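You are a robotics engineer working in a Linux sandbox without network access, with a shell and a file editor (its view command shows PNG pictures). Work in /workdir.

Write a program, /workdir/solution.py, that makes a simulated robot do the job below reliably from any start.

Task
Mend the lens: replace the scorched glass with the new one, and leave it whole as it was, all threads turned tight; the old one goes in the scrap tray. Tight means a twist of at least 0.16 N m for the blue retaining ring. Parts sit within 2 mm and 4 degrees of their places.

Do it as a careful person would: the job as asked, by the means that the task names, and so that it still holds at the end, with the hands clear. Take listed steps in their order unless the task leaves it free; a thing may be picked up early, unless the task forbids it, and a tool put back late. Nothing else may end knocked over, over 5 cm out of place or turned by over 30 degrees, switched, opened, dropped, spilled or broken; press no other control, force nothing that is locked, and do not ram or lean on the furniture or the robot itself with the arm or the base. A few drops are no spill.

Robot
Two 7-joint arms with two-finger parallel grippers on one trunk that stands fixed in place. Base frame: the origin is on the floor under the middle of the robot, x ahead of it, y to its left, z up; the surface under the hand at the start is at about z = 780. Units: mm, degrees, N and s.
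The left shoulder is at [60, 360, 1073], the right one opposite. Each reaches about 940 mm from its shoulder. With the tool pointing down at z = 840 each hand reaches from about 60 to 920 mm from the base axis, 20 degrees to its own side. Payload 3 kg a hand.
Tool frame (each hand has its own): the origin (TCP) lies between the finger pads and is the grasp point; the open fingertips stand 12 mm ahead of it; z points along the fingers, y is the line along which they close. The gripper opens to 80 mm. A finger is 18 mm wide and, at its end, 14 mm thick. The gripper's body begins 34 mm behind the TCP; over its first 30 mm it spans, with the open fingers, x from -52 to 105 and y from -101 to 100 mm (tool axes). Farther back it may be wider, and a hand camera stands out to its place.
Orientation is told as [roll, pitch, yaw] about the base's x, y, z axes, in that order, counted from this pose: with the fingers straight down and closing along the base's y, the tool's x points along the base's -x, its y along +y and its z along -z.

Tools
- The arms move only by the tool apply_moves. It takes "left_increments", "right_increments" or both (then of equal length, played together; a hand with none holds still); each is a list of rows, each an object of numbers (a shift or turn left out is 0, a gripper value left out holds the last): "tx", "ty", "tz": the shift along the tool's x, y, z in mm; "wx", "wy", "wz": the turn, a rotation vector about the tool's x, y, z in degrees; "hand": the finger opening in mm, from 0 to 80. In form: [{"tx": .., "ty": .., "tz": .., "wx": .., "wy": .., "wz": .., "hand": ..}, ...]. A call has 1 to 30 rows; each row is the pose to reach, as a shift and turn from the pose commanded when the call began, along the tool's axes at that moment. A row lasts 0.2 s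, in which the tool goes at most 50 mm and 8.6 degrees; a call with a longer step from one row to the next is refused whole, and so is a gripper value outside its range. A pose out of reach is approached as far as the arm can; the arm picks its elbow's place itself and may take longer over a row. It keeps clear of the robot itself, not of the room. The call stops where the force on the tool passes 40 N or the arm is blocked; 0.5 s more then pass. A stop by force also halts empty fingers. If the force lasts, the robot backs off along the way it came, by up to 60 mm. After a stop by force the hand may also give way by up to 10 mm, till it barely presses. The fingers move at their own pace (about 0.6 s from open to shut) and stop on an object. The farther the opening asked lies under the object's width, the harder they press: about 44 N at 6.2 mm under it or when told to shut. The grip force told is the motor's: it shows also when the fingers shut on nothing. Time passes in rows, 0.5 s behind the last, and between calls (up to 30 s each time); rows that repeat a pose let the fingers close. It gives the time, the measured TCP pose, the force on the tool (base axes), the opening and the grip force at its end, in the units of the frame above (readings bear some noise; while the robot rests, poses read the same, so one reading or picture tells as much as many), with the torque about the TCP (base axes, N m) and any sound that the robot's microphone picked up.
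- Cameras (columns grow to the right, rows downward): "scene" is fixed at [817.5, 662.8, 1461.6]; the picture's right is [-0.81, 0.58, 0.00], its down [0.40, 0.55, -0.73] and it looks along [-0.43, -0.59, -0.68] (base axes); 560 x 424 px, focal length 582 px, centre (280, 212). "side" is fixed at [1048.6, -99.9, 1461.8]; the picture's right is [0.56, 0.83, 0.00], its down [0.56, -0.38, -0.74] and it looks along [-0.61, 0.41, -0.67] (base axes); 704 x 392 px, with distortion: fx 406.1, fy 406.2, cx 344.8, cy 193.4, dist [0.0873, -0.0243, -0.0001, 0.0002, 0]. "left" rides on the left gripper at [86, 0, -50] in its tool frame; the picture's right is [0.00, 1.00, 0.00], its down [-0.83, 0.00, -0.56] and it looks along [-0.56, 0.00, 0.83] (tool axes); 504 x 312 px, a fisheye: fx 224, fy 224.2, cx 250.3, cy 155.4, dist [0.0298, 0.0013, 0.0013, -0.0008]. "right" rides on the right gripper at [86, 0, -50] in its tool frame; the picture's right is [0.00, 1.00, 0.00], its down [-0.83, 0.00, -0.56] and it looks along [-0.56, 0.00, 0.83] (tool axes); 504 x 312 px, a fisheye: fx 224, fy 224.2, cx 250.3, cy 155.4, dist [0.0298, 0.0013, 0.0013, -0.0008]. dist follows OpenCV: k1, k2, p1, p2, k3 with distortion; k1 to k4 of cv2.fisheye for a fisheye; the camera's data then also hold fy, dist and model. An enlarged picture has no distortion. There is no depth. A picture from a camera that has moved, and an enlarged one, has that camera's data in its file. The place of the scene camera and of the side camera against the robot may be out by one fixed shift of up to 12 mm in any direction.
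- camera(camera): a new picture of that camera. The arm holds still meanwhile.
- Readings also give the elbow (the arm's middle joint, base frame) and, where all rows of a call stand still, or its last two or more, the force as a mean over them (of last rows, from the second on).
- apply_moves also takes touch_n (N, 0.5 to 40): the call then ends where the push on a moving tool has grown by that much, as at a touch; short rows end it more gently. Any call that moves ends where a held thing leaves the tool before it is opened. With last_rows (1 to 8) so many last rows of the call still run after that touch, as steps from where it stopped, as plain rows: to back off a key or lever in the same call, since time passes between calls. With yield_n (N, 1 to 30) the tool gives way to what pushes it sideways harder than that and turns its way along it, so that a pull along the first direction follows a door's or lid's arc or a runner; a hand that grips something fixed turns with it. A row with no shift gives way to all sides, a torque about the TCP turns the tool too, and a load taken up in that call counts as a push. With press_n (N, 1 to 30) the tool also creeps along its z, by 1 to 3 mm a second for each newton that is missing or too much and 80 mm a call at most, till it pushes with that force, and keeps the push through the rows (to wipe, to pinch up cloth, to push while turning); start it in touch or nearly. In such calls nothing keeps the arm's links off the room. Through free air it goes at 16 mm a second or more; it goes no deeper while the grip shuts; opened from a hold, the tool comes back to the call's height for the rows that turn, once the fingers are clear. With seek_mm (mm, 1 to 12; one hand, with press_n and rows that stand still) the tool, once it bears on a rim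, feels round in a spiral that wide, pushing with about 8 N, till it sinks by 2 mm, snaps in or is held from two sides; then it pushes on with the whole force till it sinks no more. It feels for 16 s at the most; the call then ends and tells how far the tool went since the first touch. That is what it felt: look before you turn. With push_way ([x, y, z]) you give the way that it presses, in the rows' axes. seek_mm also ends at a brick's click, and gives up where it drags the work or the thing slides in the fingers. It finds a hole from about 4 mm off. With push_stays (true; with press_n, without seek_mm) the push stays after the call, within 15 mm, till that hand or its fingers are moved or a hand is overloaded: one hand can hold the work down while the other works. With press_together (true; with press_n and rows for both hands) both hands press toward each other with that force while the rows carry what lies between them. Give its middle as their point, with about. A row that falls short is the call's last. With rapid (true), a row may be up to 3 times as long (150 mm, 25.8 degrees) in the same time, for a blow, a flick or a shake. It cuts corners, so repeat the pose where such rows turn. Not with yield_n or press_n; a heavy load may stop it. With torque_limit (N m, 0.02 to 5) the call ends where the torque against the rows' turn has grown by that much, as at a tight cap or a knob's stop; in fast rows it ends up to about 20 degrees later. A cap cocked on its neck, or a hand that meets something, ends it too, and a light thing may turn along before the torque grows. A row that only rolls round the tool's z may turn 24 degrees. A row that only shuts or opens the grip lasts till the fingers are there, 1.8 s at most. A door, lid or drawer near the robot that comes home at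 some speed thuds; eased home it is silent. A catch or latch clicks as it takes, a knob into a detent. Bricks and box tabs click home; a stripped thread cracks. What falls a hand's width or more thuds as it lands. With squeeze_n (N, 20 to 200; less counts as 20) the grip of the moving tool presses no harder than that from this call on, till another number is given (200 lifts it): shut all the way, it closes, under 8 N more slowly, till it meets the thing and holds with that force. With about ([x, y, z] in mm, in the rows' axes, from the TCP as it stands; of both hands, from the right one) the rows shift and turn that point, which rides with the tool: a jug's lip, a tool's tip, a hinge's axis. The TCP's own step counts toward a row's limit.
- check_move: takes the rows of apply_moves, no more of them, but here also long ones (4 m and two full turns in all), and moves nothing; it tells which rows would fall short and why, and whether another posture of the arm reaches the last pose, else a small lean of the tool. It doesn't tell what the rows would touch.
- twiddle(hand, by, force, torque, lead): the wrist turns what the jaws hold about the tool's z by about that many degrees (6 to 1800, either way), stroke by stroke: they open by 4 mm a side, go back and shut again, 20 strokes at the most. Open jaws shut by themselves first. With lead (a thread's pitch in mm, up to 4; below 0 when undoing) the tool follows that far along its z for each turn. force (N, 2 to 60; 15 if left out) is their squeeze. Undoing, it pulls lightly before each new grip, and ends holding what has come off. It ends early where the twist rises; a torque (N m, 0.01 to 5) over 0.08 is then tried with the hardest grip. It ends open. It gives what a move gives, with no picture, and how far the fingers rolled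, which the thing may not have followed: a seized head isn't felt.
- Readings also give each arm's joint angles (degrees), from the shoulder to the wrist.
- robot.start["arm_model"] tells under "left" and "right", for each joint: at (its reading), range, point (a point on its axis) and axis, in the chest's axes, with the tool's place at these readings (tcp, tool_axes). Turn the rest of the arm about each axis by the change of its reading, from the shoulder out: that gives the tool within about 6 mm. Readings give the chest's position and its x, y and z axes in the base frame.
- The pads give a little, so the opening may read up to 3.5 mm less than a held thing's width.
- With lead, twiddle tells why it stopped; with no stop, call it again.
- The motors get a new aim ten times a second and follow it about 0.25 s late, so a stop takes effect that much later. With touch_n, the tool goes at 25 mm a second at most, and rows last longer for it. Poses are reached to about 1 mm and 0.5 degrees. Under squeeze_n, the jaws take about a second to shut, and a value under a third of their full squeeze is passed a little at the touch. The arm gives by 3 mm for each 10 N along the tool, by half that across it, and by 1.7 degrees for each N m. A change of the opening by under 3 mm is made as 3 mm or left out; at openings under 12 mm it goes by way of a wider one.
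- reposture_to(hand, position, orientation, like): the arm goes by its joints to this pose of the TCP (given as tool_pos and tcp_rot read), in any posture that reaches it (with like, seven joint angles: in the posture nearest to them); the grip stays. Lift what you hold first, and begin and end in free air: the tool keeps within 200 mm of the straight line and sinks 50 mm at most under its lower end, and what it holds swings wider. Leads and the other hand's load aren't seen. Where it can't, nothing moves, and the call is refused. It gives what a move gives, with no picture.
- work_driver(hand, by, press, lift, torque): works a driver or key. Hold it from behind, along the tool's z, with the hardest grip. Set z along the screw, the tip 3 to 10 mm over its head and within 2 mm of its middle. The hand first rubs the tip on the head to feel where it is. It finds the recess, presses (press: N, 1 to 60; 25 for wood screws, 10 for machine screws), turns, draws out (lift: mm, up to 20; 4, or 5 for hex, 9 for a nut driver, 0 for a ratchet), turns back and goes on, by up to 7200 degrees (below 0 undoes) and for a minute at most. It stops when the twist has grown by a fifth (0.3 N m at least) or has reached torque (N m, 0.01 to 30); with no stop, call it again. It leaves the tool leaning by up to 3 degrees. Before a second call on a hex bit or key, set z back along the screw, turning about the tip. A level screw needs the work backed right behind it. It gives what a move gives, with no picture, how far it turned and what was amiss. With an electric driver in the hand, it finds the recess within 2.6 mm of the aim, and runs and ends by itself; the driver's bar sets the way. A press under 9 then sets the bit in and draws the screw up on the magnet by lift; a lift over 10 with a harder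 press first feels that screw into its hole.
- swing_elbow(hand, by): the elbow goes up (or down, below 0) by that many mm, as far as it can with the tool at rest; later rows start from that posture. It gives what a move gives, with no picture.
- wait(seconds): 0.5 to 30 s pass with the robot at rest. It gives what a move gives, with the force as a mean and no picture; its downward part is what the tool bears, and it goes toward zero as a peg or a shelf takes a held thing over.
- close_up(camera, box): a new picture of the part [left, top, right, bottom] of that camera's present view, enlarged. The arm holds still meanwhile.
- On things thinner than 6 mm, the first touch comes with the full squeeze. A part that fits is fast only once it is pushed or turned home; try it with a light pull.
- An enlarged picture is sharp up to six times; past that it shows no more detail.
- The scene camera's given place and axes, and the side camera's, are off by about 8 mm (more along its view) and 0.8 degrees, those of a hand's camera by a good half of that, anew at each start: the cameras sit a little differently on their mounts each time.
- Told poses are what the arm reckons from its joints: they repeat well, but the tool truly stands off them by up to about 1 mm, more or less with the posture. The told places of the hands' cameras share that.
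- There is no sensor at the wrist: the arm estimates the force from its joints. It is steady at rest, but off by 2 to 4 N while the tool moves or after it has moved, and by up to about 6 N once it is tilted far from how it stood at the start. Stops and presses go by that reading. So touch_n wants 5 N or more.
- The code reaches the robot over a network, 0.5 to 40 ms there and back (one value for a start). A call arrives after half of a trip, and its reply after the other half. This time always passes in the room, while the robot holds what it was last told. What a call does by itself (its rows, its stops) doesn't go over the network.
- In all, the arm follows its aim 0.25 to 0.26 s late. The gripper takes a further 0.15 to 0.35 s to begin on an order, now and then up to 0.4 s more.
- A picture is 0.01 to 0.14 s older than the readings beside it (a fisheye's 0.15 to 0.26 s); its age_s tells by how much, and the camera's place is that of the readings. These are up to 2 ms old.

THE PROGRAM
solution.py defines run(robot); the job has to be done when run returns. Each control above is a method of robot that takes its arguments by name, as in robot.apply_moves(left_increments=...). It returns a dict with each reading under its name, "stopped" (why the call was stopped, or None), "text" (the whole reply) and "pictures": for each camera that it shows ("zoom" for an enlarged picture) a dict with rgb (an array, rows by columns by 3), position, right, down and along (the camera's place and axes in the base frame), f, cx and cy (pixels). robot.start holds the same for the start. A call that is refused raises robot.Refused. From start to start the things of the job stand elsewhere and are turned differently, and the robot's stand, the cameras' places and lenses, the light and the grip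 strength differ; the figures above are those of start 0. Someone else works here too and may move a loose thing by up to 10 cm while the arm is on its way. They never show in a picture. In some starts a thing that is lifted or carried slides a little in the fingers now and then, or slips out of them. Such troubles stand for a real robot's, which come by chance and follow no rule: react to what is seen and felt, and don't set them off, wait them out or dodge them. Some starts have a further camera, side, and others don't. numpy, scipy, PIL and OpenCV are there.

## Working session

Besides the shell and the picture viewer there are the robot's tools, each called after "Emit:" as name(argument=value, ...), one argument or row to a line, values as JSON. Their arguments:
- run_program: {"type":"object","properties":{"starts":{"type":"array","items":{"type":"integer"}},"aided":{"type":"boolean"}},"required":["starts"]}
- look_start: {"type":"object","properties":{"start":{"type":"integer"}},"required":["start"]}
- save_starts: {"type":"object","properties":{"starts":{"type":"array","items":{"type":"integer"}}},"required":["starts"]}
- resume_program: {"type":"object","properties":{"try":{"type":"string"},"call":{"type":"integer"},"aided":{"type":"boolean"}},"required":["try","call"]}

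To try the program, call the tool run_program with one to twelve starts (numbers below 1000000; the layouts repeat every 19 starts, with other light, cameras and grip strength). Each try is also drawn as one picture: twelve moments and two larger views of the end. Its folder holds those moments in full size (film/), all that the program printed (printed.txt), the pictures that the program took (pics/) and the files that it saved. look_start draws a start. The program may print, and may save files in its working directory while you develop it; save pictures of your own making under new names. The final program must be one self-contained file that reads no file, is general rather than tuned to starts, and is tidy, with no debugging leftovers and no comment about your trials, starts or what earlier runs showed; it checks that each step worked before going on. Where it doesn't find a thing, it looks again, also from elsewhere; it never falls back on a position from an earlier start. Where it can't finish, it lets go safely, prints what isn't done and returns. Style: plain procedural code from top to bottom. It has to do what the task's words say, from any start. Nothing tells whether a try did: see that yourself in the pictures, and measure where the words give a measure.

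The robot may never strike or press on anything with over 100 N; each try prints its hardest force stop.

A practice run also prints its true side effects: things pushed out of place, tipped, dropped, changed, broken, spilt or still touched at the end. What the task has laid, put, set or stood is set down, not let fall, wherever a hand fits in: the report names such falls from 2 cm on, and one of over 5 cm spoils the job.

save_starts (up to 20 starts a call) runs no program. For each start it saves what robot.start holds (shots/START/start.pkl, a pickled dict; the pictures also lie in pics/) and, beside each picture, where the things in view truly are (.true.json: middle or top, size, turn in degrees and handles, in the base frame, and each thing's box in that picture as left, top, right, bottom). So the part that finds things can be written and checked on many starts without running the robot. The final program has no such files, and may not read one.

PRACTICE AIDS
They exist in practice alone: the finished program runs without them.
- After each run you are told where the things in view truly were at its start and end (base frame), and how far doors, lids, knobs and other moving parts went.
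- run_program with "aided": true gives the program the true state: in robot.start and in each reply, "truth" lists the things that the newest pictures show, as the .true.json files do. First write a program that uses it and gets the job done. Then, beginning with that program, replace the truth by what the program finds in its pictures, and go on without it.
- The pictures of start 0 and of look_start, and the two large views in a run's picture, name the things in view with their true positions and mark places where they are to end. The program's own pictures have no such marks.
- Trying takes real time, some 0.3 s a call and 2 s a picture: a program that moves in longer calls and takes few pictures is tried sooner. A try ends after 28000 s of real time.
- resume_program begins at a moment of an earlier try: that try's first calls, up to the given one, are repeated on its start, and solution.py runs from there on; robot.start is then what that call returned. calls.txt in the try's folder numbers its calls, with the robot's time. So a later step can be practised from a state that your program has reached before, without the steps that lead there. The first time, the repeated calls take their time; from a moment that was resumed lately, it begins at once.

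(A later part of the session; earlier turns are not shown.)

```bash
cd /workdir && cat dev/p1_vision.py
```

```text
# ---------------------------------------------------------------- camera geometry

def project(picture, points):
    """Pixel coordinates of base-frame points; points behind the camera fall off the picture."""
    offset = np.asarray(points, float) - picture["position"]
    x, y, z = offset @ picture["right"], offset @ picture["down"], offset @ picture["along"]
    if picture.get("model") == "fisheye":
        k = picture["dist"]
        radius = np.hypot(x, y) + 1e-9
        angle = np.arctan2(radius, z)
        square = angle ** 2
        scale = angle * (1 + square * (k[0] + square * (k[1] + square * (k[2] + square * k[3])))) / radius
        scale = np.where(angle < 1.3, scale, 1e3)
    else:
        scale = 1 / np.maximum(z, 1e-3)
        if "dist" in picture:
            square = np.minimum((x * x + y * y) * scale ** 2, 1.5)
            scale = scale * (1 + square * (picture["dist"][0] + square * picture["dist"][1]))
    return np.stack([picture["cx"] + picture["f"] * x * scale,
                     picture["cy"] + picture.get("fy", picture["f"]) * y * scale], -1)


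def in_picture(picture, pixels, margin=2):
    rows, columns = picture["rgb"].shape[:2]
    return ((pixels >= margin) & (pixels < [columns - 1 - margin, rows - 1 - margin])).all(-1)


def remounted(picture, mount):
    """The picture with its camera shifted and turned by a mounting error (camera axes; mm, degrees)."""
    axes = np.column_stack([picture["right"], picture["down"], picture["along"]])
    right, down, along = (axes @ Rotation.from_rotvec(mount[3:], degrees=True).as_matrix()).T
    return dict(picture, position=picture["position"] + axes @ mount[:3], right=right, down=down, along=along)


def colours_at(picture, points):
    """Colours seen at a two-dimensional array of points, and which of the points are in view."""
    if "smooth" not in picture:
        picture["smooth"] = cv2.GaussianBlur(picture["rgb"].astype(np.float32), (0, 0), 0.8)
    pixels = project(picture, points).astype(np.float32)
    colours = cv2.remap(picture["smooth"], pixels[..., 0], pixels[..., 1], cv2.INTER_LINEAR,
                        borderMode=cv2.BORDER_REPLICATE)
    return colours, in_picture(picture, pixels)


def plane_axes(axis):
    first = np.cross([0.0, 1.0, 0.0], axis)
    first /= np.linalg.norm(first)
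    return first, np.cross(axis, first)


def plane_grid(centre, axis, half, cell):
    """A square grid of points on the plane through centre at right angles to axis."""
    steps = np.arange(-int(half / cell), int(half / cell) + 1) * cell
    first, second = plane_axes(axis)
    return centre + steps[None, :, None] * first + steps[:, None, None] * second


def spokes(axis, count):
    first, second = plane_axes(axis)
    angles = np.linspace(0, 2 * np.pi, count, endpoint=False)
    return np.outer(np.cos(angles), first) + np.outer(np.sin(angles), second)


def leaned(axis, about_x, about_y):
    return Rotation.from_rotvec([about_x, about_y, 0.0], degrees=True).apply(axis)


def angle_between(first, second):
    return float(np.degrees(np.arccos(np.clip(first @ second, -1, 1))))


# ---------------------------------------------------------------- finding round parts

def face_likeness(name, colours):
    """From 0 to 1: how well colours suit the top face of a part."""
    red, green, blue = np.moveaxis(colours + 4.0, -1, 0)
    top = np.maximum(np.maximum(red, green), blue)
    if name == "blue ring":
        return np.clip(((blue - red) / top - 0.25) / 0.2, 0, 1)
    glare = np.clip((np.minimum(red, green) - 225) / 20, 0, 1)
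    if name == "brass ring":
        return np.maximum(np.clip(((np.minimum(red, green) - blue) / top - 0.1) / 0.15, 0, 1), glare)
    tint = (top - np.minimum(np.minimum(red, green), blue)) / top
    return np.clip((0.4 - tint) / 0.15, 0, 1) * np.clip((top - 50) / 50, 0, 1)


def rim_candidates(picture, name, centre, axis, span, cell, count):
    """The places on one plane where edges and colour look most like the part's top face."""
    part = PARTS[name]
    reach = part["face"] + 3 * cell
    grid = plane_grid(centre, axis, span + reach, cell)
    colours, visible = colours_at(picture, grid)
    slope = cv2.Sobel(colours, -1, 1, 0) / 8 + 1j * cv2.Sobel(colours, -1, 0, 1) / 8
    bearing = (slope ** 2).sum(2)
    bearing *= visible / (np.abs(bearing) + 30)

    x, y, _ = np.moveaxis(plane_grid(np.zeros(3), UP, reach, cell), -1, 0)
    radius = np.hypot(x, y)
    rims = [np.exp(-0.5 * ((radius - part[key]) / cell) ** 2) for key in ("hole", "face")]
    face = np.exp(-((2 * radius - part["hole"] - part["face"]) / (part["face"] - part["hole"]) * 1.5) ** 4)
    face /= face.sum()
    pattern = (0.6 * rims[0] / rims[0].sum() + 0.4 * rims[1] / rims[1].sum()) * np.exp(2j * np.arctan2(y, x))

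    def correlate(image, kernel):
        return cv2.matchTemplate(image.astype(np.float32), kernel.astype(np.float32), cv2.TM_CCORR)

    score = correlate(bearing.real, pattern.real) + correlate(bearing.imag, pattern.imag)
    score *= correlate(face_likeness(name, colours) * visible, face) ** 2
    peaks = np.argwhere((score >= cv2.dilate(score, np.ones((5, 5)))) & (score > 0.03))
    peaks = sorted(peaks, key=lambda peak: -score[tuple(peak)])[:count]
    border = len(x) // 2
    return [(float(score[row, column]), grid[row + border, column + border], axis) for row, column in peaks]


def rim_rays(picture, centre, axis, radius, window):
    """Viewing rays through the strongest edge within window of a circle, spoke by spoke."""
    step = 0.05
    outward = spokes(axis, 3 * SPOKES)
    radii = radius + np.arange(-window - 4 * step, window + 4.5 * step, step)
    colours, visible = colours_at(picture, centre + radii[:, None, None] * outward)
    colours = colours.reshape(len(radii), SPOKES, 3, 3).mean(2)
    contrast = np.linalg.norm(colours[6:] - colours[:-6], axis=2)
    peak, spoke = contrast[1:-1].argmax(0) + 1, np.arange(SPOKES)
    before, top, after = contrast[peak - 1, spoke], contrast[peak, spoke], contrast[peak + 1, spoke]
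    found = (top >= before) & (top >= after) & (top > 5) & visible[:, 1::3].all(0)
    shift = np.clip(0.5 * (before - after) / np.minimum(before - 2 * top + after, -1e-6), -0.5, 0.5)
    points = centre + (radii[peak + 3] + step * shift)[:, None] * outward[1::3]
    return (points - picture["position"])[found]


def ray_radii(origin, rays, centre, axis):
    """How far from centre the rays meet the plane of a top face."""
    length = ((centre - origin) @ axis) / (rays @ axis)
    return np.linalg.norm(origin + length[:, None] * rays - centre, axis=1)


def fit_rims(picture, name, centre, axis, may_lean):
    """Refine a part's pose on the two rims of its top face; the score is the share of rim found."""
    radii = PARTS[name]["hole"], PARTS[name]["face"]
    unknowns = np.r_[centre, 0.0, 0.0, 0.0]

    def misfit(values):
        normal = leaned(axis, *values[3:5])
        misses = [ray_radii(picture["position"], found, values[:3], normal) - radius - sign * values[5]
                  for found, radius, sign in zip(rays, radii, (-1, 1))]
        return np.concatenate(misses + [values[3:5] * (0.01 if may_lean else 3.0), [2 * values[5]]])

    for window in (1.0, 0.6, 0.35, 0.35):
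        rays = [rim_rays(picture, unknowns[:3], leaned(axis, *unknowns[3:5]), radius, window) for radius in radii]
        if len(rays[0]) < SPOKES / 5:
            return None
        result = least_squares(misfit, unknowns, loss="cauchy", f_scale=window / 4, max_nfev=12)
        unknowns = result.x
    centre, axis = unknowns[:3], leaned(axis, *unknowns[3:5])
    pixel = np.linalg.norm(centre - picture["position"]) / picture["f"]
    hits = np.exp(-0.5 * (result.fun[:-3] / np.clip(0.7 * pixel, 0.13, 0.25)) ** 2)
    score = (0.6 * hits[:len(rays[0])].sum() + 0.4 * hits[len(rays[0]):].sum()) / SPOKES
    margin = min(0.3 + 3 * pixel, 0.35 * (radii[1] - radii[0]))
    band = np.linspace(radii[0] + margin, radii[1] - margin, 8)
    colours, visible = colours_at(picture, centre + band[:, None, None] * spokes(axis, SPOKES))
    plain = np.mean(np.linalg.norm(np.diff(colours, axis=0), axis=2).max(0) < 25)
    score *= plain * np.mean(face_likeness(name, colours) * visible) ** 0.5
    return dict(centre=centre, axis=axis, score=float(score), rays=rays)


def measure(picture, name, centre, span, depths=(0.0,), axes=(UP,), may_lean=False):
    """The best fit of a part's top face near centre, tried at several depths along the line of sight."""
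    sight = centre - picture["position"]
    sight /= abs(sight @ axes[0])
    candidates = [candidate for depth in depths for axis in axes
                  for candidate in rim_candidates(picture, name, centre + depth * sight, axis, span, 0.5, 2)]
    candidates.sort(key=lambda candidate: -candidate[0])
    best = None
    for _, place, axis in candidates[:8]:
        fit = fit_rims(picture, name, place, axis, may_lean)
        if fit and (best is None or fit["score"] > best["score"]):
            best = fit
        if best and best["score"] > 0.85:
            break
    return best


def scorched_share(picture, fit):
    """The share of a glass that shows brown."""
    face_colour, _ = colours_at(picture, fit["centre"] + 18.5 * spokes(fit["axis"], SPOKES)[None])
    pane = fit["centre"] - 7.0 * fit["axis"] + np.arange(9.0, 15.0)[:, None, None] * spokes(fit["axis"], SPOKES)
    colours, _ = colours_at(picture, pane)
    red, green, blue = np.moveaxis((colours + 4) / np.median(face_colour[0] + 4, axis=0), -1, 0)
    return float(np.mean((red > 1.1 * green) & (red > 1.25 * blue)))


# ---------------------------------------------------------------- finding the tray and free bench

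def find_tray(picture):
    """The middle of the yellow tray's floor, or None."""
    cell = 2.0
    middle = BENCH_MAP.mean((0, 1))
    outline = True
    for height in (3.0, TRAY["height"] - 1):
        grid = plane_grid(middle + height * UP, UP, 560, cell)
        colours, visible = colours_at(picture, grid)
        red, green, blue = np.moveaxis(colours + 4.0, -1, 0)
        yellow = visible & (red > 50) & (blue < 0.68 * green) & (green > 0.55 * red) & (green < 1.1 * red)
        filled = np.zeros(yellow.shape, np.uint8)
        closed = cv2.morphologyEx(yellow.astype(np.uint8), cv2.MORPH_CLOSE, np.ones((3, 3), np.uint8))
        cv2.drawContours(filled, cv2.findContours(closed, cv2.RETR_EXTERNAL, cv2.CHAIN_APPROX_SIMPLE)[0], -1, 1, -1)
        outline = outline & filled
    outline = cv2.morphologyEx(outline, cv2.MORPH_OPEN, np.ones((7, 7), np.uint8))
    best = None
    for contour in cv2.findContours(outline, cv2.RETR_EXTERNAL, cv2.CHAIN_APPROX_SIMPLE)[0]:
        (column, row), sides, _ = cv2.minAreaRect(contour)
        short, long = (np.sort(sides) + 1) * cell
        misfit = max(abs(short - TRAY["short"]), abs(long - TRAY["long"]))
        if misfit < 12 and cv2.contourArea(contour) > 0.7 * sides[0] * sides[1] and (best is None or misfit < best[0]):
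            best = misfit, np.r_[grid[0, 0, :2] + cell * np.array([column, row]), BENCH + TRAY["floor"]]


def bench_tones(picture):
    """Brightness and two colour ratios, as logarithms, for each cell of the bench map."""
    colours, visible = colours_at(picture, BENCH_MAP)
    red, green, blue = np.moveaxis(np.log(colours + 6.0), -1, 0)
    return np.stack([green, red - green, blue - green], -1), visible


def bare_bench(tones, usual):
    """The cells that have the bench's usual colour and no edge in them."""
    alike = (np.abs(tones - usual) < [0.75, 0.11, 0.12]).all(-1)
    spread = cv2.morphologyEx(tones[..., 0], cv2.MORPH_GRADIENT, np.ones((3, 3), np.uint8))
    taken = (~alike | (spread > 0.3)).astype(np.uint8)
    count, labels, sizes, _ = cv2.connectedComponentsWithStats(taken)
    return (taken == 0) | (sizes[labels, cv2.CC_STAT_AREA] < 22)
```

```bash
cd /workdir && cat dev/p3_look.py
```

```text
# ---------------------------------------------------------------- looking

def camera_now(robot, camera):
    """The camera's data for the present pose of its hand."""
    picture = robot.start["pictures"][camera]
    if camera not in HANDS:
        return picture
    (position, axes), (first_position, first_axes) = tool_pose(camera), tool_pose(camera, robot.start)
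    turn = axes @ first_axes.T
    moved = {key: turn @ picture[key] for key in ("right", "down", "along")}
    moved["position"] = position + turn @ (picture["position"] - first_position)
    return remounted(dict(picture, **moved), known["mount"].get(camera, np.zeros(6)))


def from_lens():
    return np.linalg.norm(BENCH_MAP[..., :2] - known["place"]["lens"][:2], axis=-1)


def bench_room():
    """For each cell of the bare bench that adjoins the lens, how far the nearest thing or edge is."""
    room = cv2.distanceTransform(np.pad(known["bare"], 1).astype(np.uint8), cv2.DIST_L2, 5)[1:-1, 1:-1] * MAP_CELL
    count, labels = cv2.connectedComponents((room > 6).astype(np.uint8))
    adjoining = np.bincount(labels[from_lens() < 130], minlength=count) > 100
    return room * (adjoining[labels] & (labels > 0))


def overview(robot, camera):
    """A whole picture; that of a calibrated hand camera also renews the map of bare bench."""
    picture = robot.camera(camera=camera)["pictures"][camera]
    if camera not in known["mount"]:
        return picture
    picture = remounted(picture, known["mount"][camera])
    tones, visible = bench_tones(picture)
    sight = BENCH_MAP - picture["position"]
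    visible &= np.linalg.norm(sight[..., :2], axis=-1) < 1.3 * -sight[..., 2]
    visible &= sight @ picture["down"] < (0.03 if known["held"] else 0.25) * (sight @ picture["along"])
    sample = visible & (bench_room() > 0)
    if sample.sum() < 500:
        sample = visible & (from_lens() < 200) & (tones[..., 2] > tones[..., 1] + 0.05)
    if sample.sum() > 200:
        known["bare"][visible] = bare_bench(tones, np.median(tones[sample], axis=0))[visible]
    return picture


def close_up(robot, camera, centre, radius):
    """An enlarged picture of a level disc, or None if its middle is out of view."""
    view = camera_now(robot, camera)
    if not in_picture(view, project(view, centre), 8):
        return None
    size = np.array(view["rgb"].shape[1::-1])
    pixels = np.clip(project(view, centre + radius * spokes(UP, 24)), 0, size)
    middle, half = (pixels.min(0) + pixels.max(0)) / 2, max(np.ptp(pixels, axis=0).max() / 2, 36)
    box = np.r_[np.maximum(middle - half, 0), np.minimum(middle + half, size)]
    picture = robot.close_up(camera=camera, box=[int(edge) for edge in box])["pictures"]["zoom"]
    return remounted(picture, known["mount"].get(camera, np.zeros(6)))


def place_of(name):
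    """Where the middle of a part's top face was last seen."""
    if name in known["stack"]:
        return np.r_[known["place"]["lens"][:2], BENCH + PARTS[name]["seated"]]
    return known["place"][name]


def remember(name, fit):
    known["place"]["lens" if name in known["stack"] else name] = fit["centre"]


def look(robot, camera, name, guess, span, depths=(0.0,), axes=(UP,)):
    """Measure a part near guess in an enlarged picture; None unless it is clearly that part."""
    picture = close_up(robot, camera, guess, PARTS[name]["wall"] + span + 3)
    if picture is None:
        return None
    fit = measure(picture, name, guess, span, depths, axes, may_lean=len(axes) > 1)
    return dict(fit, picture=picture) if fit and fit["score"] > 0.48 else None


def leanings(axis, *angles):
    return [axis] + [leaned(axis, *angle * way[:2]) for angle in angles for way in spokes(UP, 8)]


def look_closely(robot, hand, name, span):
    """Measure a part from above it, wherever it stands: in the lens, on the bench or on an edge."""
    if name in known["stack"]:
        return look(robot, hand, name, place_of(name), span, (0.0, -2.0, 2.0, -4.0, -6.0), leanings(UP, 6))
    return look(robot, hand, name, place_of(name), span, (0.0, -2.5, 2.5, -5.0, 5.0), leanings(UP, 5, 10))


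def spot(robot, camera, name):
    """Find a part or the tray anywhere in a camera's view and remember its place; true if found."""
    picture = overview(robot, camera)
    if name == "tray":
        place = find_tray(picture)
        if place is not None:
            known["place"]["tray"] = place
        return place is not None
    part = PARTS[name]
    loose = name not in known["stack"]
    tops = [part["height"] + 2, part["height"] + 20, part["seated"] + 4] if loose else [part["seated"]]
    candidates = [candidate for top in tops for candidate in
                  rim_candidates(picture, name, BENCH_MAP.mean((0, 1)) + top * UP, UP, 480, 1.5, 5)]
    tried = []
    for score, place, _ in sorted(candidates, key=lambda candidate: -candidate[0]):
        sight = (place - picture["position"]) / np.linalg.norm(place - picture["position"])
        if score < 0.2 or len(tried) == 5 or any(angle_between(sight, other) < 1 for other in tried):
            continue
        tried.append(sight)
        fit = look(robot, camera, name, place, 8, np.arange(-16, 17, 4.0), leanings(UP, 10) if loose else (UP,))
        if not fit or abs(fit["centre"][2] - place[2]) > 30:
            continue
        if "glass" not in name or (scorched_share(fit["picture"], fit) > 0.1) == (name == "scorched glass"):
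            remember(name, fit if camera in known["mount"] else dict(centre=place))
            return True
    return False


def search(robot, name, hand=None):
    """Look for a thing with every camera, then with the hands from other places; true if found."""
    fixed = [camera for camera in ("scene", "side") if camera in robot.start["pictures"]]
    if any(spot(robot, camera, name) for camera in ([hand] if hand else []) + fixed):
        return True
    if known["held"]:
        return False
    for x, y in ((560, 120), (680, 60), (460, 200), (640, 300), (560, -60)):
        for viewer in HANDS:
            travel(robot, viewer, np.array([x, SIDE[viewer] * y, BENCH + 280]), facing(0))
            if spot(robot, viewer, name):
                return True
        if any(spot(robot, camera, name) for camera in fixed):
            return True
    return False


def calibrate(robot, hand):
    """Learn how the hand's camera sits on its mount from views of the blue ring; true on success."""
    ring = place_of("blue ring")
    station = ring.copy()
    station[:2] += (SHOULDER[hand] - ring[:2]) * max(0, 1 - (REACH - 25) / stretch(hand, ring))
    known["mount"].pop(hand, None)
    views = []
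    guess = ring
    for height, wrist in ((110, 0), (110, 70), (45, 70), (45, -70), (110, -70)):
        travel(robot, hand, station + height * UP, facing(bearing_of(hand, station) + wrist))
        fit = look(robot, hand, "blue ring", guess, 22 if views else 40, np.arange(-20, 21, 1.6))
        if fit:
            views.append(fit)
            guess = np.r_[fit["centre"][:2], ring[2]]
        elif not views:
            return False
    if len(views) < 4:
        return False

    def misfit(values):
        misses = [values[:3] / 4, values[3:6] / 0.4]
        for view in views:
            told, true = view["picture"], remounted(view["picture"], values[:6])
            turn = sum(np.outer(told[key], true[key]) for key in ("right", "down", "along"))
            for rays, key in zip(view["rays"], ("hole", "face")):
                radii = ray_radii(true["position"], rays @ turn, np.r_[values[6:], ring[2]], UP)
                misses.append(radii - PARTS["blue ring"][key])
        return np.concatenate(misses)

    result = least_squares(misfit, np.r_[np.zeros(6), guess[:2]], loss="soft_l1", f_scale=0.3)
    known["place"]["lens"] = np.r_[result.x[6:], ring[2]]
    if np.percentile(np.abs(result.fun), 90) > 0.8:
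        return False
    known["mount"][hand] = result.x[:6]
    return True


def survey(robot, hand):
    """Map the bare bench on a hand's side of the lens."""
    lens = known["place"]["lens"]
    for back, aside in ((130, 170), (130, 20)):
        travel(robot, hand, np.array([min(lens[0] - back, 600), lens[1] + SIDE[hand] * aside, BENCH + 280]), facing(0))
        overview(robot, hand)


def free_spot(name, hands):
    """The cost of the best bare place for a part that the hands reach (infinite without one), and the place."""
    wall, room, distance = PARTS[name]["wall"], bench_room(), from_lens()
    far = np.max([stretch(hand, BENCH_MAP) for hand in hands], axis=0)
    cost = 6 * np.maximum(0, wall + 34 - room) + np.maximum(0, 160 - distance) + 0.3 * distance
    cost += 0.5 * np.maximum(0, far - 740)
    cost[(room < wall + 6) | (far > REACH - 8) | (distance < 110)] = np.inf
    best = np.unravel_index(cost.argmin(), cost.shape)
    return cost[best], BENCH_MAP[best].copy()


def mark_taken(place, radius):
    known["bare"][np.linalg.norm(BENCH_MAP[..., :2] - place[:2], axis=-1) < radius] = False
```

```bash
cd /workdir && cat dev/p4_work.py dev/p5_main.py dev/hooks.py
```

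```text
# ---------------------------------------------------------------- handling parts

def holds(hand):
    """Whether the fingers press on something as wide as the part that they should hold."""
    gap, force = known["reading"][hand + "_finger_gap"], known["reading"][hand + "_gripper_force"]
    return bool(known["held"]) and abs(gap - (2 * PARTS[known["held"]]["wall"] - 1.3)) < 3 and force > 8


def in_hand(robot, hand, name):
    """The middle and the axis of the held part's top face in the tool's frame, or None."""
    position, axes = tool_pose(hand)
    guess = position + axes[:, 2] * (FINGERTIP - PARTS[name]["grip"])
    fit = look(robot, hand, name, guess, 8, (0.0, 1.5, -1.5, 3.0, -3.0, 4.5, 6.0), leanings(-axes[:, 2], 5, 10))
    return fit and (axes.T @ (fit["centre"] - position), axes.T @ fit["axis"])


def carrying_pose(hold, yaw, top):
    """The tool pose that puts a held part upright with the middle of its top face at top."""
    centre, axis = hold
    axes = facing(yaw)
    if angle_between(axes @ axis, UP) > 0.7:
        axes = Rotation.align_vectors([UP], [axes @ axis])[0].as_matrix() @ axes
    return top - axes @ centre, axes


def let_go(robot, hand, name, clearance=8.0):
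    """Open the fingers and draw the hand straight back."""
    set_fingers(robot, hand, min(80, 2 * (PARTS[name]["wall"] + clearance)))
    known["held"] = None
    position, axes = tool_pose(hand)
    move(robot, hand, position - 45 * axes[:, 2], step=12, rest=1)


def hover(robot, hand, name, height):
    """Go over a part and measure it, finding it anew if it is gone; the fit and the yaw, or None."""
    for _ in range(4):
        place = place_of(name)
        if stretch(hand, place) > REACH + 12:
            return None
        if name in known["stack"]:
            yaw = bearing_of(hand, place)
        else:
            yaw = grip_yaw(hand, place, 2 * PARTS[name]["wall"] + 16)
        if known["held"]:
            travel(robot, hand, np.r_[place[:2], clear_height()], facing(yaw))
            if not holds(hand):
                return None
        travel(robot, hand, place + height * UP, facing(yaw))
        if known["held"] and not holds(hand):
            return None
        fit = look_closely(robot, hand, name, 22)
        if fit:
            remember(name, fit)
            if np.linalg.norm(fit["centre"][:2] - place[:2]) < 10:
                return fit, yaw
        elif not search(robot, name, hand):
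            return None
    return None


def grip(robot, hand, name):
    """Close the fingers on a part's wall, squarely and to the right depth; true if it is held."""
    part = PARTS[name]
    found = hover(robot, hand, name, 85)
    if not found:
        return False
    fit, yaw = found
    if name not in known["stack"]:
        overview(robot, hand)
        yaw = grip_yaw(hand, fit["centre"], 2 * part["wall"] + 16)
        travel(robot, hand, fit["centre"] + 85 * UP, facing(yaw))
    set_fingers(robot, hand, min(80, 2 * part["wall"] + 18))
    axis = fit["axis"] if angle_between(fit["axis"], UP) > 2 else UP
    axes = facing(yaw, axis)
    if axis is not UP and not can_reach(robot, hand, fit["centre"], axes):
        axis, axes = UP, facing(yaw)
    if feel_down(robot, hand, fit["centre"] + 28 * axis, axes, 5) > 3:
        return False
    fit = look(robot, hand, name, fit["centre"], 8, (0.0, -1.5, 1.5), leanings(fit["axis"], 4))
    if not fit:
        return False
    remember(name, fit)
    move(robot, hand, fit["centre"] + (FINGERTIP + 5) * axis, axes, 8, touch_n=TOUCH)
    if feel_down(robot, hand, fit["centre"] + (FINGERTIP - part["grip"]) * axis, axes, 3) > 2:
        return False
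    set_fingers(robot, hand, 0)
    known["held"] = name
    hold = holds(hand) and in_hand(robot, hand, name)
    if not hold or np.linalg.norm(hold[0][:2]) > 2.5:
        let_go(robot, hand, name)
        return False
    return True


def regrip(robot, hand, position, yaw):
    """Open the fingers, turn the hand round the blue ring and close them again; true if it is held."""
    set_fingers(robot, hand, 74)
    if not move(robot, hand, position, facing(yaw), rest=1):
        return False
    set_fingers(robot, hand, 0)
    return holds(hand)


def unscrew(robot, hand):
    """Turn the gripped blue ring, stroke by stroke, until a light pull lifts it; true if it is then held."""
    position = tool_pose(hand)[0]
    bearing = bearing_of(hand, position)
    for _ in range(20):
        position = position + PITCH * STROKE / 360 * UP
        if not move(robot, hand, position, facing(bearing + STROKE / 2), rest=1):
            return False
        if move(robot, hand, position + 8 * UP, step=1, rest=1, touch_n=8):
            return holds(hand) and known["reading"][hand + "_contact_force"][2] > -10
        if not regrip(robot, hand, position, bearing - STROKE / 2):
            return False
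    return False


def twist_of(robot, hand):
    """Twist the blue ring a little further and let it go; the torque that the hand loses by that."""
    play(robot, hand, [{"wz": 1.5}, {"wz": 3.0}, {"wz": 3.0}])
    twisting = known["reading"][hand + "_moment"][2]
    set_fingers(robot, hand, 74)
    return twisting - known["reading"][hand + "_moment"][2]


def screw_on(robot, hand):
    """Turn the blue ring on, stroke by stroke, until it is tight; true if it is."""
    position = np.r_[known["place"]["lens"][:2], tool_pose(hand)[0][2]]
    bearing = bearing_of(hand, position)
    for stroke in range(24):
        end = (position if stroke else tool_pose(hand)[0]) - 1.0 * UP
        if not move(robot, hand, end, facing(bearing - STROKE / 2), turn_step=5, torque_limit=0.32):
            if not holds(hand):
                return False
            if twist_of(robot, hand) > TIGHT:
                return True
        if not regrip(robot, hand, position, bearing + STROKE / 2):
            return False
    return False


def pick_up(robot, hand, name):
    """Take a part off the lens or off the bench and lift it clear; true if it is held."""
    if not grip(robot, hand, name):
        rise(robot, hand)
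        return False
    if name == "blue ring" and name in known["stack"] and not unscrew(robot, hand):
        let_go(robot, hand, name, 11)
        return False
    if name in known["stack"]:
        known["place"][name] = place_of(name)
        known["stack"].remove(name)
    position, axes = tool_pose(hand)
    move(robot, hand, position - 20 * axes[:, 2], step=5)
    return holds(hand)


def stand_on(robot, hand, name, floor):
    """Carry the held part over a level floor, lower it until it stands, and let go; true if it did."""
    yaw = grip_yaw(hand, floor, 2 * PARTS[name]["wall"] + 14)
    if not (travel(robot, hand, np.r_[floor[:2], clear_height()], facing(yaw)) and holds(hand)):
        return False
    top = floor + PARTS[name]["height"] * UP
    hold = in_hand(robot, hand, name) or (np.array([0, 0, FINGERTIP - PARTS[name]["grip"]]), -UP)
    goal, axes = carrying_pose(hold, yaw, top)
    if angle_between(hold[1], -UP) > 3 and not can_reach(robot, hand, goal, axes):
        goal, axes = carrying_pose((hold[0], -UP), yaw, top)
    stood = feel_down(robot, hand, goal + 10 * UP, axes, 5) < 3 and holds(hand)
    if not (stood and -5 < feel_down(robot, hand, goal, axes, 2, beyond=8) < 7 and holds(hand)):
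        rise(robot, hand)
        return False
    known["place"][name] = tool_pose(hand)[0] + axes @ hold[0]
    mark_taken(floor, PARTS[name]["wall"])
    let_go(robot, hand, name, 5.5)
    return True


def set_aside(robot, hand, name, hands):
    """Stand the held part on bare bench where the given hands reach it; true if it stands there."""
    for _ in range(5):
        cost, place = free_spot(name, hands)
        if np.isinf(cost) or not holds(hand):
            return False
        if stand_on(robot, hand, name, place):
            return True
        if holds(hand):
            overview(robot, hand)
            mark_taken(place, 15)
    return False


def seat(robot, hand, name):
    """Lower the held part into or onto the top of the lens; true once it is down, still in the fingers."""
    below = known["stack"][-1]
    lead_in = PARTS[below]["seated"] - (PARTS[name]["seated"] - PARTS[name]["height"])
    allowed = 6.0 if name == "blue ring" else 1.5
    for _ in range(4):
        found = holds(hand) and hover(robot, hand, below, 92 if name == "blue ring" else 76)
        hold = found and in_hand(robot, hand, name)
        if not hold or angle_between(hold[1], -UP) > 4:
            return False
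        fit, yaw = found
        goal, axes = carrying_pose(hold, yaw, np.r_[fit["centre"][:2], BENCH + PARTS[name]["seated"]])
        if feel_down(robot, hand, goal + (lead_in + 4) * UP, axes, 5) < 2 and holds(hand):
            short = feel_down(robot, hand, goal, axes, 1.5, beyond=4)
            if short > allowed and holds(hand):
                play(robot, hand, [{}] * 3, press_n=8, seek_mm=3)
                short = float(tool_pose(hand)[0][2] - goal[2])
            if -3 < short < allowed and holds(hand):
                return True
        rise(robot, hand, 8)
    return False


# ---------------------------------------------------------------- the job

def fit_in_lens(robot, hand, name):
    """Put the held part on top of the lens, and see that it sits level, centred and fully down."""
    if not seat(robot, hand, name):
        return False
    middle = known["place"]["lens"]
    tight = name != "blue ring" or screw_on(robot, hand)
    let_go(robot, hand, name, 11)
    known["stack"].append(name)
    found = hover(robot, hand, name, 50)
    if not (tight and found):
        return False
    x, y, z = found[0]["centre"] - np.r_[middle[:2], BENCH + PARTS[name]["seated"]]
    centred = name == "blue ring" or np.hypot(x, y) < 3
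    return centred and abs(z) < 2 and angle_between(found[0]["axis"], UP) < 2.5


def view_tray(robot, hand):
    """Look at the tray from above, finding it anew if it is gone; true if it was seen from there."""
    for _ in range(3):
        place = known["place"]["tray"].copy()
        place[:2] += (SHOULDER[hand] - place[:2]) * max(0, 1 - (REACH - 25) / stretch(hand, place))
        travel(robot, hand, place + 190 * UP, facing(bearing_of(hand, place)))
        if spot(robot, hand, "tray"):
            return True
        if not search(robot, "tray", hand):
            return False
    return False


def put_in_tray(robot, hand, name):
    """Stand the held part in the middle of the tray, and see that it lies there."""
    if not (stand_on(robot, hand, name, known["place"]["tray"]) and view_tray(robot, hand)):
        return False
    fit = look_closely(robot, hand, name, 22)
    if not (fit or search(robot, name, hand)):
        return False
    offset = (fit["centre"] if fit else place_of(name)) - known["place"]["tray"]
    return np.linalg.norm(offset[:2]) < 36 and offset[2] < PARTS[name]["height"] + 6


def choose_hand(name, goal):
    """The hand that takes the part next, and the hands that must reach it if it is to be set aside."""
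    hands, source = list(known["mount"]), place_of(name)
    nearest = min(hands, key=lambda hand: stretch(hand, source))
    if goal == "bench":
        able = [hand for hand in hands if stretch(hand, source) < REACH] or [nearest]
        hand = min(able, key=lambda hand: free_spot(name, [hand])[0] + max(0, stretch(hand, source) - 700))
        return hand, [hand]
    ends = [source, known["place"][goal]]
    hand = min(hands, key=lambda hand: stretch(hand, ends).max())
    if stretch(hand, ends).max() < REACH or nearest == min(hands, key=lambda hand: stretch(hand, ends[1])):
        return hand, []
    return nearest, hands


def bring(robot, name, goal):
    """Take a part to the "bench", the "tray" or the "lens"; true when it is there."""
    for _ in range(10):
        hand, users = choose_hand(name, goal)
        if users:
            survey(robot, hand)
        elif goal == "tray" and not view_tray(robot, hand):
            return False
        hand, users = choose_hand(name, goal)
        if pick_up(robot, hand, name):
            if users:
                done = set_aside(robot, hand, name, users) and goal == "bench"
            else:
                done = put_in_tray(robot, hand, name) if goal == "tray" else fit_in_lens(robot, hand, name)
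            if done:
                return True
            if holds(hand) and not set_aside(robot, hand, name, [hand]) and holds(hand):
                return False
        if known["held"]:
            known["held"] = None
            rise(robot, hand)
            set_fingers(robot, hand, 80)
            if not search(robot, name, hand):
                return False
    return False


def prepare(robot):
    """Find the things of the job, calibrate the hands' cameras and map the bench; true on success."""
    if not all(search(robot, name) for name in ("blue ring", "new glass", "tray")):
        return False
    for hand in sorted(HANDS, key=lambda hand: -stretch(hand, known["place"]["lens"])):
        for _ in range(3):
            if calibrate(robot, hand):
                survey(robot, hand)
                break
            if not search(robot, "blue ring", hand):
                return False
    return bool(known["mount"])


def run(robot):
    known.update(reading=robot.start, mount={}, place={}, held=None, bare=np.zeros(BENCH_MAP.shape[:2], bool),
                 stack=["neck", "scorched glass", "brass ring", "blue ring"])
    if prepare(robot):
        for name, goal in (("blue ring", "bench"), ("brass ring", "bench"), ("scorched glass", "tray"),
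                           ("new glass", "lens"), ("brass ring", "lens"), ("blue ring", "lens")):
            if not bring(robot, name, goal):
                print("Not done:", name, goal)
                break
    for hand in HANDS:
        go_home(robot, hand)


# ======== development hooks ========
import time as _time, pickle as _pickle, os as _os
np.set_printoptions(precision=2, suppress=True, linewidth=200)
_log = open("log.txt", "w")
_n = [0]
_depth = [0]
def _say(*a):
    print("%3d" % _n[0], " " * _depth[0], *a, file=_log, flush=True)
_print = print
def print(*a, **k):
    if "file" in k: return _print(*a, **k)
    _say("PRINT", *a)
    if not str(a[0]).isupper(): _print(*a)
class _Proxy:
    def __init__(s, r): s._r = r; s.start = r.start; s.Refused = r.Refused
    def __getattr__(s, m):
        f = getattr(s._r, m)
        def g(**k):
            _n[0] += 1
            r = f(**k)
            if "left_tool_pos" in r:
                h = k.get("hand") or ("left" if "left_increments" in k else "right")
                ex = [l for l in r["text"].split("\n") if not l.startswith(("left", "right", "chest", "time", "stopped"))]
                if "heard" in r["text"] or "left the tool" in r["text"]: _say("EVENT", ex, r["stopped"])
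                st = (r["stopped"] or "").replace("; the commanded pose now lies on the row's line, as far along as the tool got", "").replace("the force on the tool changed by as much as was asked", "touch")
                _say(".", m[:5], h[0], {a: b for a, b in k.items() if "incr" not in a and a not in ("hand", "squeeze_n")} or "", "t%.0f" % r["time"], r[h + "_tool_pos"], r[h + "_tcp_rot"], "F", r[h + "_contact_force"], "Mz", r[h + "_moment"][2], "gap", r[h + "_finger_gap"], r[h + "_gripper_force"], st, ex or "")
            return r
        return g
def _plain():
    return {k: (v if k != "reading" else None) for k, v in known.items()}
def _short(v):
    if isinstance(v, dict) and "score" in v: return "fit(%s tilt %s s%.2f)" % (v["centre"], v["axis"][:2] * 57.3, v["score"])
    if isinstance(v, tuple): return "(" + ", ".join(_short(x) for x in v) + ")"
    if isinstance(v, (float, np.floating)): return "%.2f" % v
    return str(v)
def _trace(name, enter=True):
    f = globals()[name]
    def g(*a, **k):
        args = " ".join(x for x in a if isinstance(x, str))
        if enter: _say(">", name, args); _depth[0] += 1
        if name in ("pick_up", "screw_on", "search"): _pickle.dump(_plain(), open("known_%d.pkl" % _n[0], "wb"))
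        t = _time.process_time()
        r = f(*a, **k)
        if enter: _depth[0] -= 1
        _say("<", name, args, _short(r), "" if enter else "%.1fs" % (_time.process_time() - t))
        if name == "measure":
            _pickle.dump((({x: y for x, y in a[0].items() if x != "smooth"},) + a[1:], k), open("m_%03d.pkl" % _n[0], "wb"))
        if name == "calibrate": _say("   mount", known["mount"], known["place"])
        if name == "free_spot": cv2.imwrite("bare_%03d.png" % _n[0], known["bare"].astype(np.uint8) * 255)
        return r
    globals()[name] = g
for _f in "bring pick_up grip seat set_aside stand_on put_in_tray search calibrate unscrew screw_on fit_in_lens".split():
    if _f in globals(): _trace(_f)
for _f in "measure scorched_share in_hand spot free_spot find_tray choose_hand twist_of feel_down can_reach".split(): _trace(_f, False)
_run = run
def run(robot):
    try: _run(_Proxy(robot))
    finally: _pickle.dump(_plain(), open("known_end.pkl", "wb"))
```

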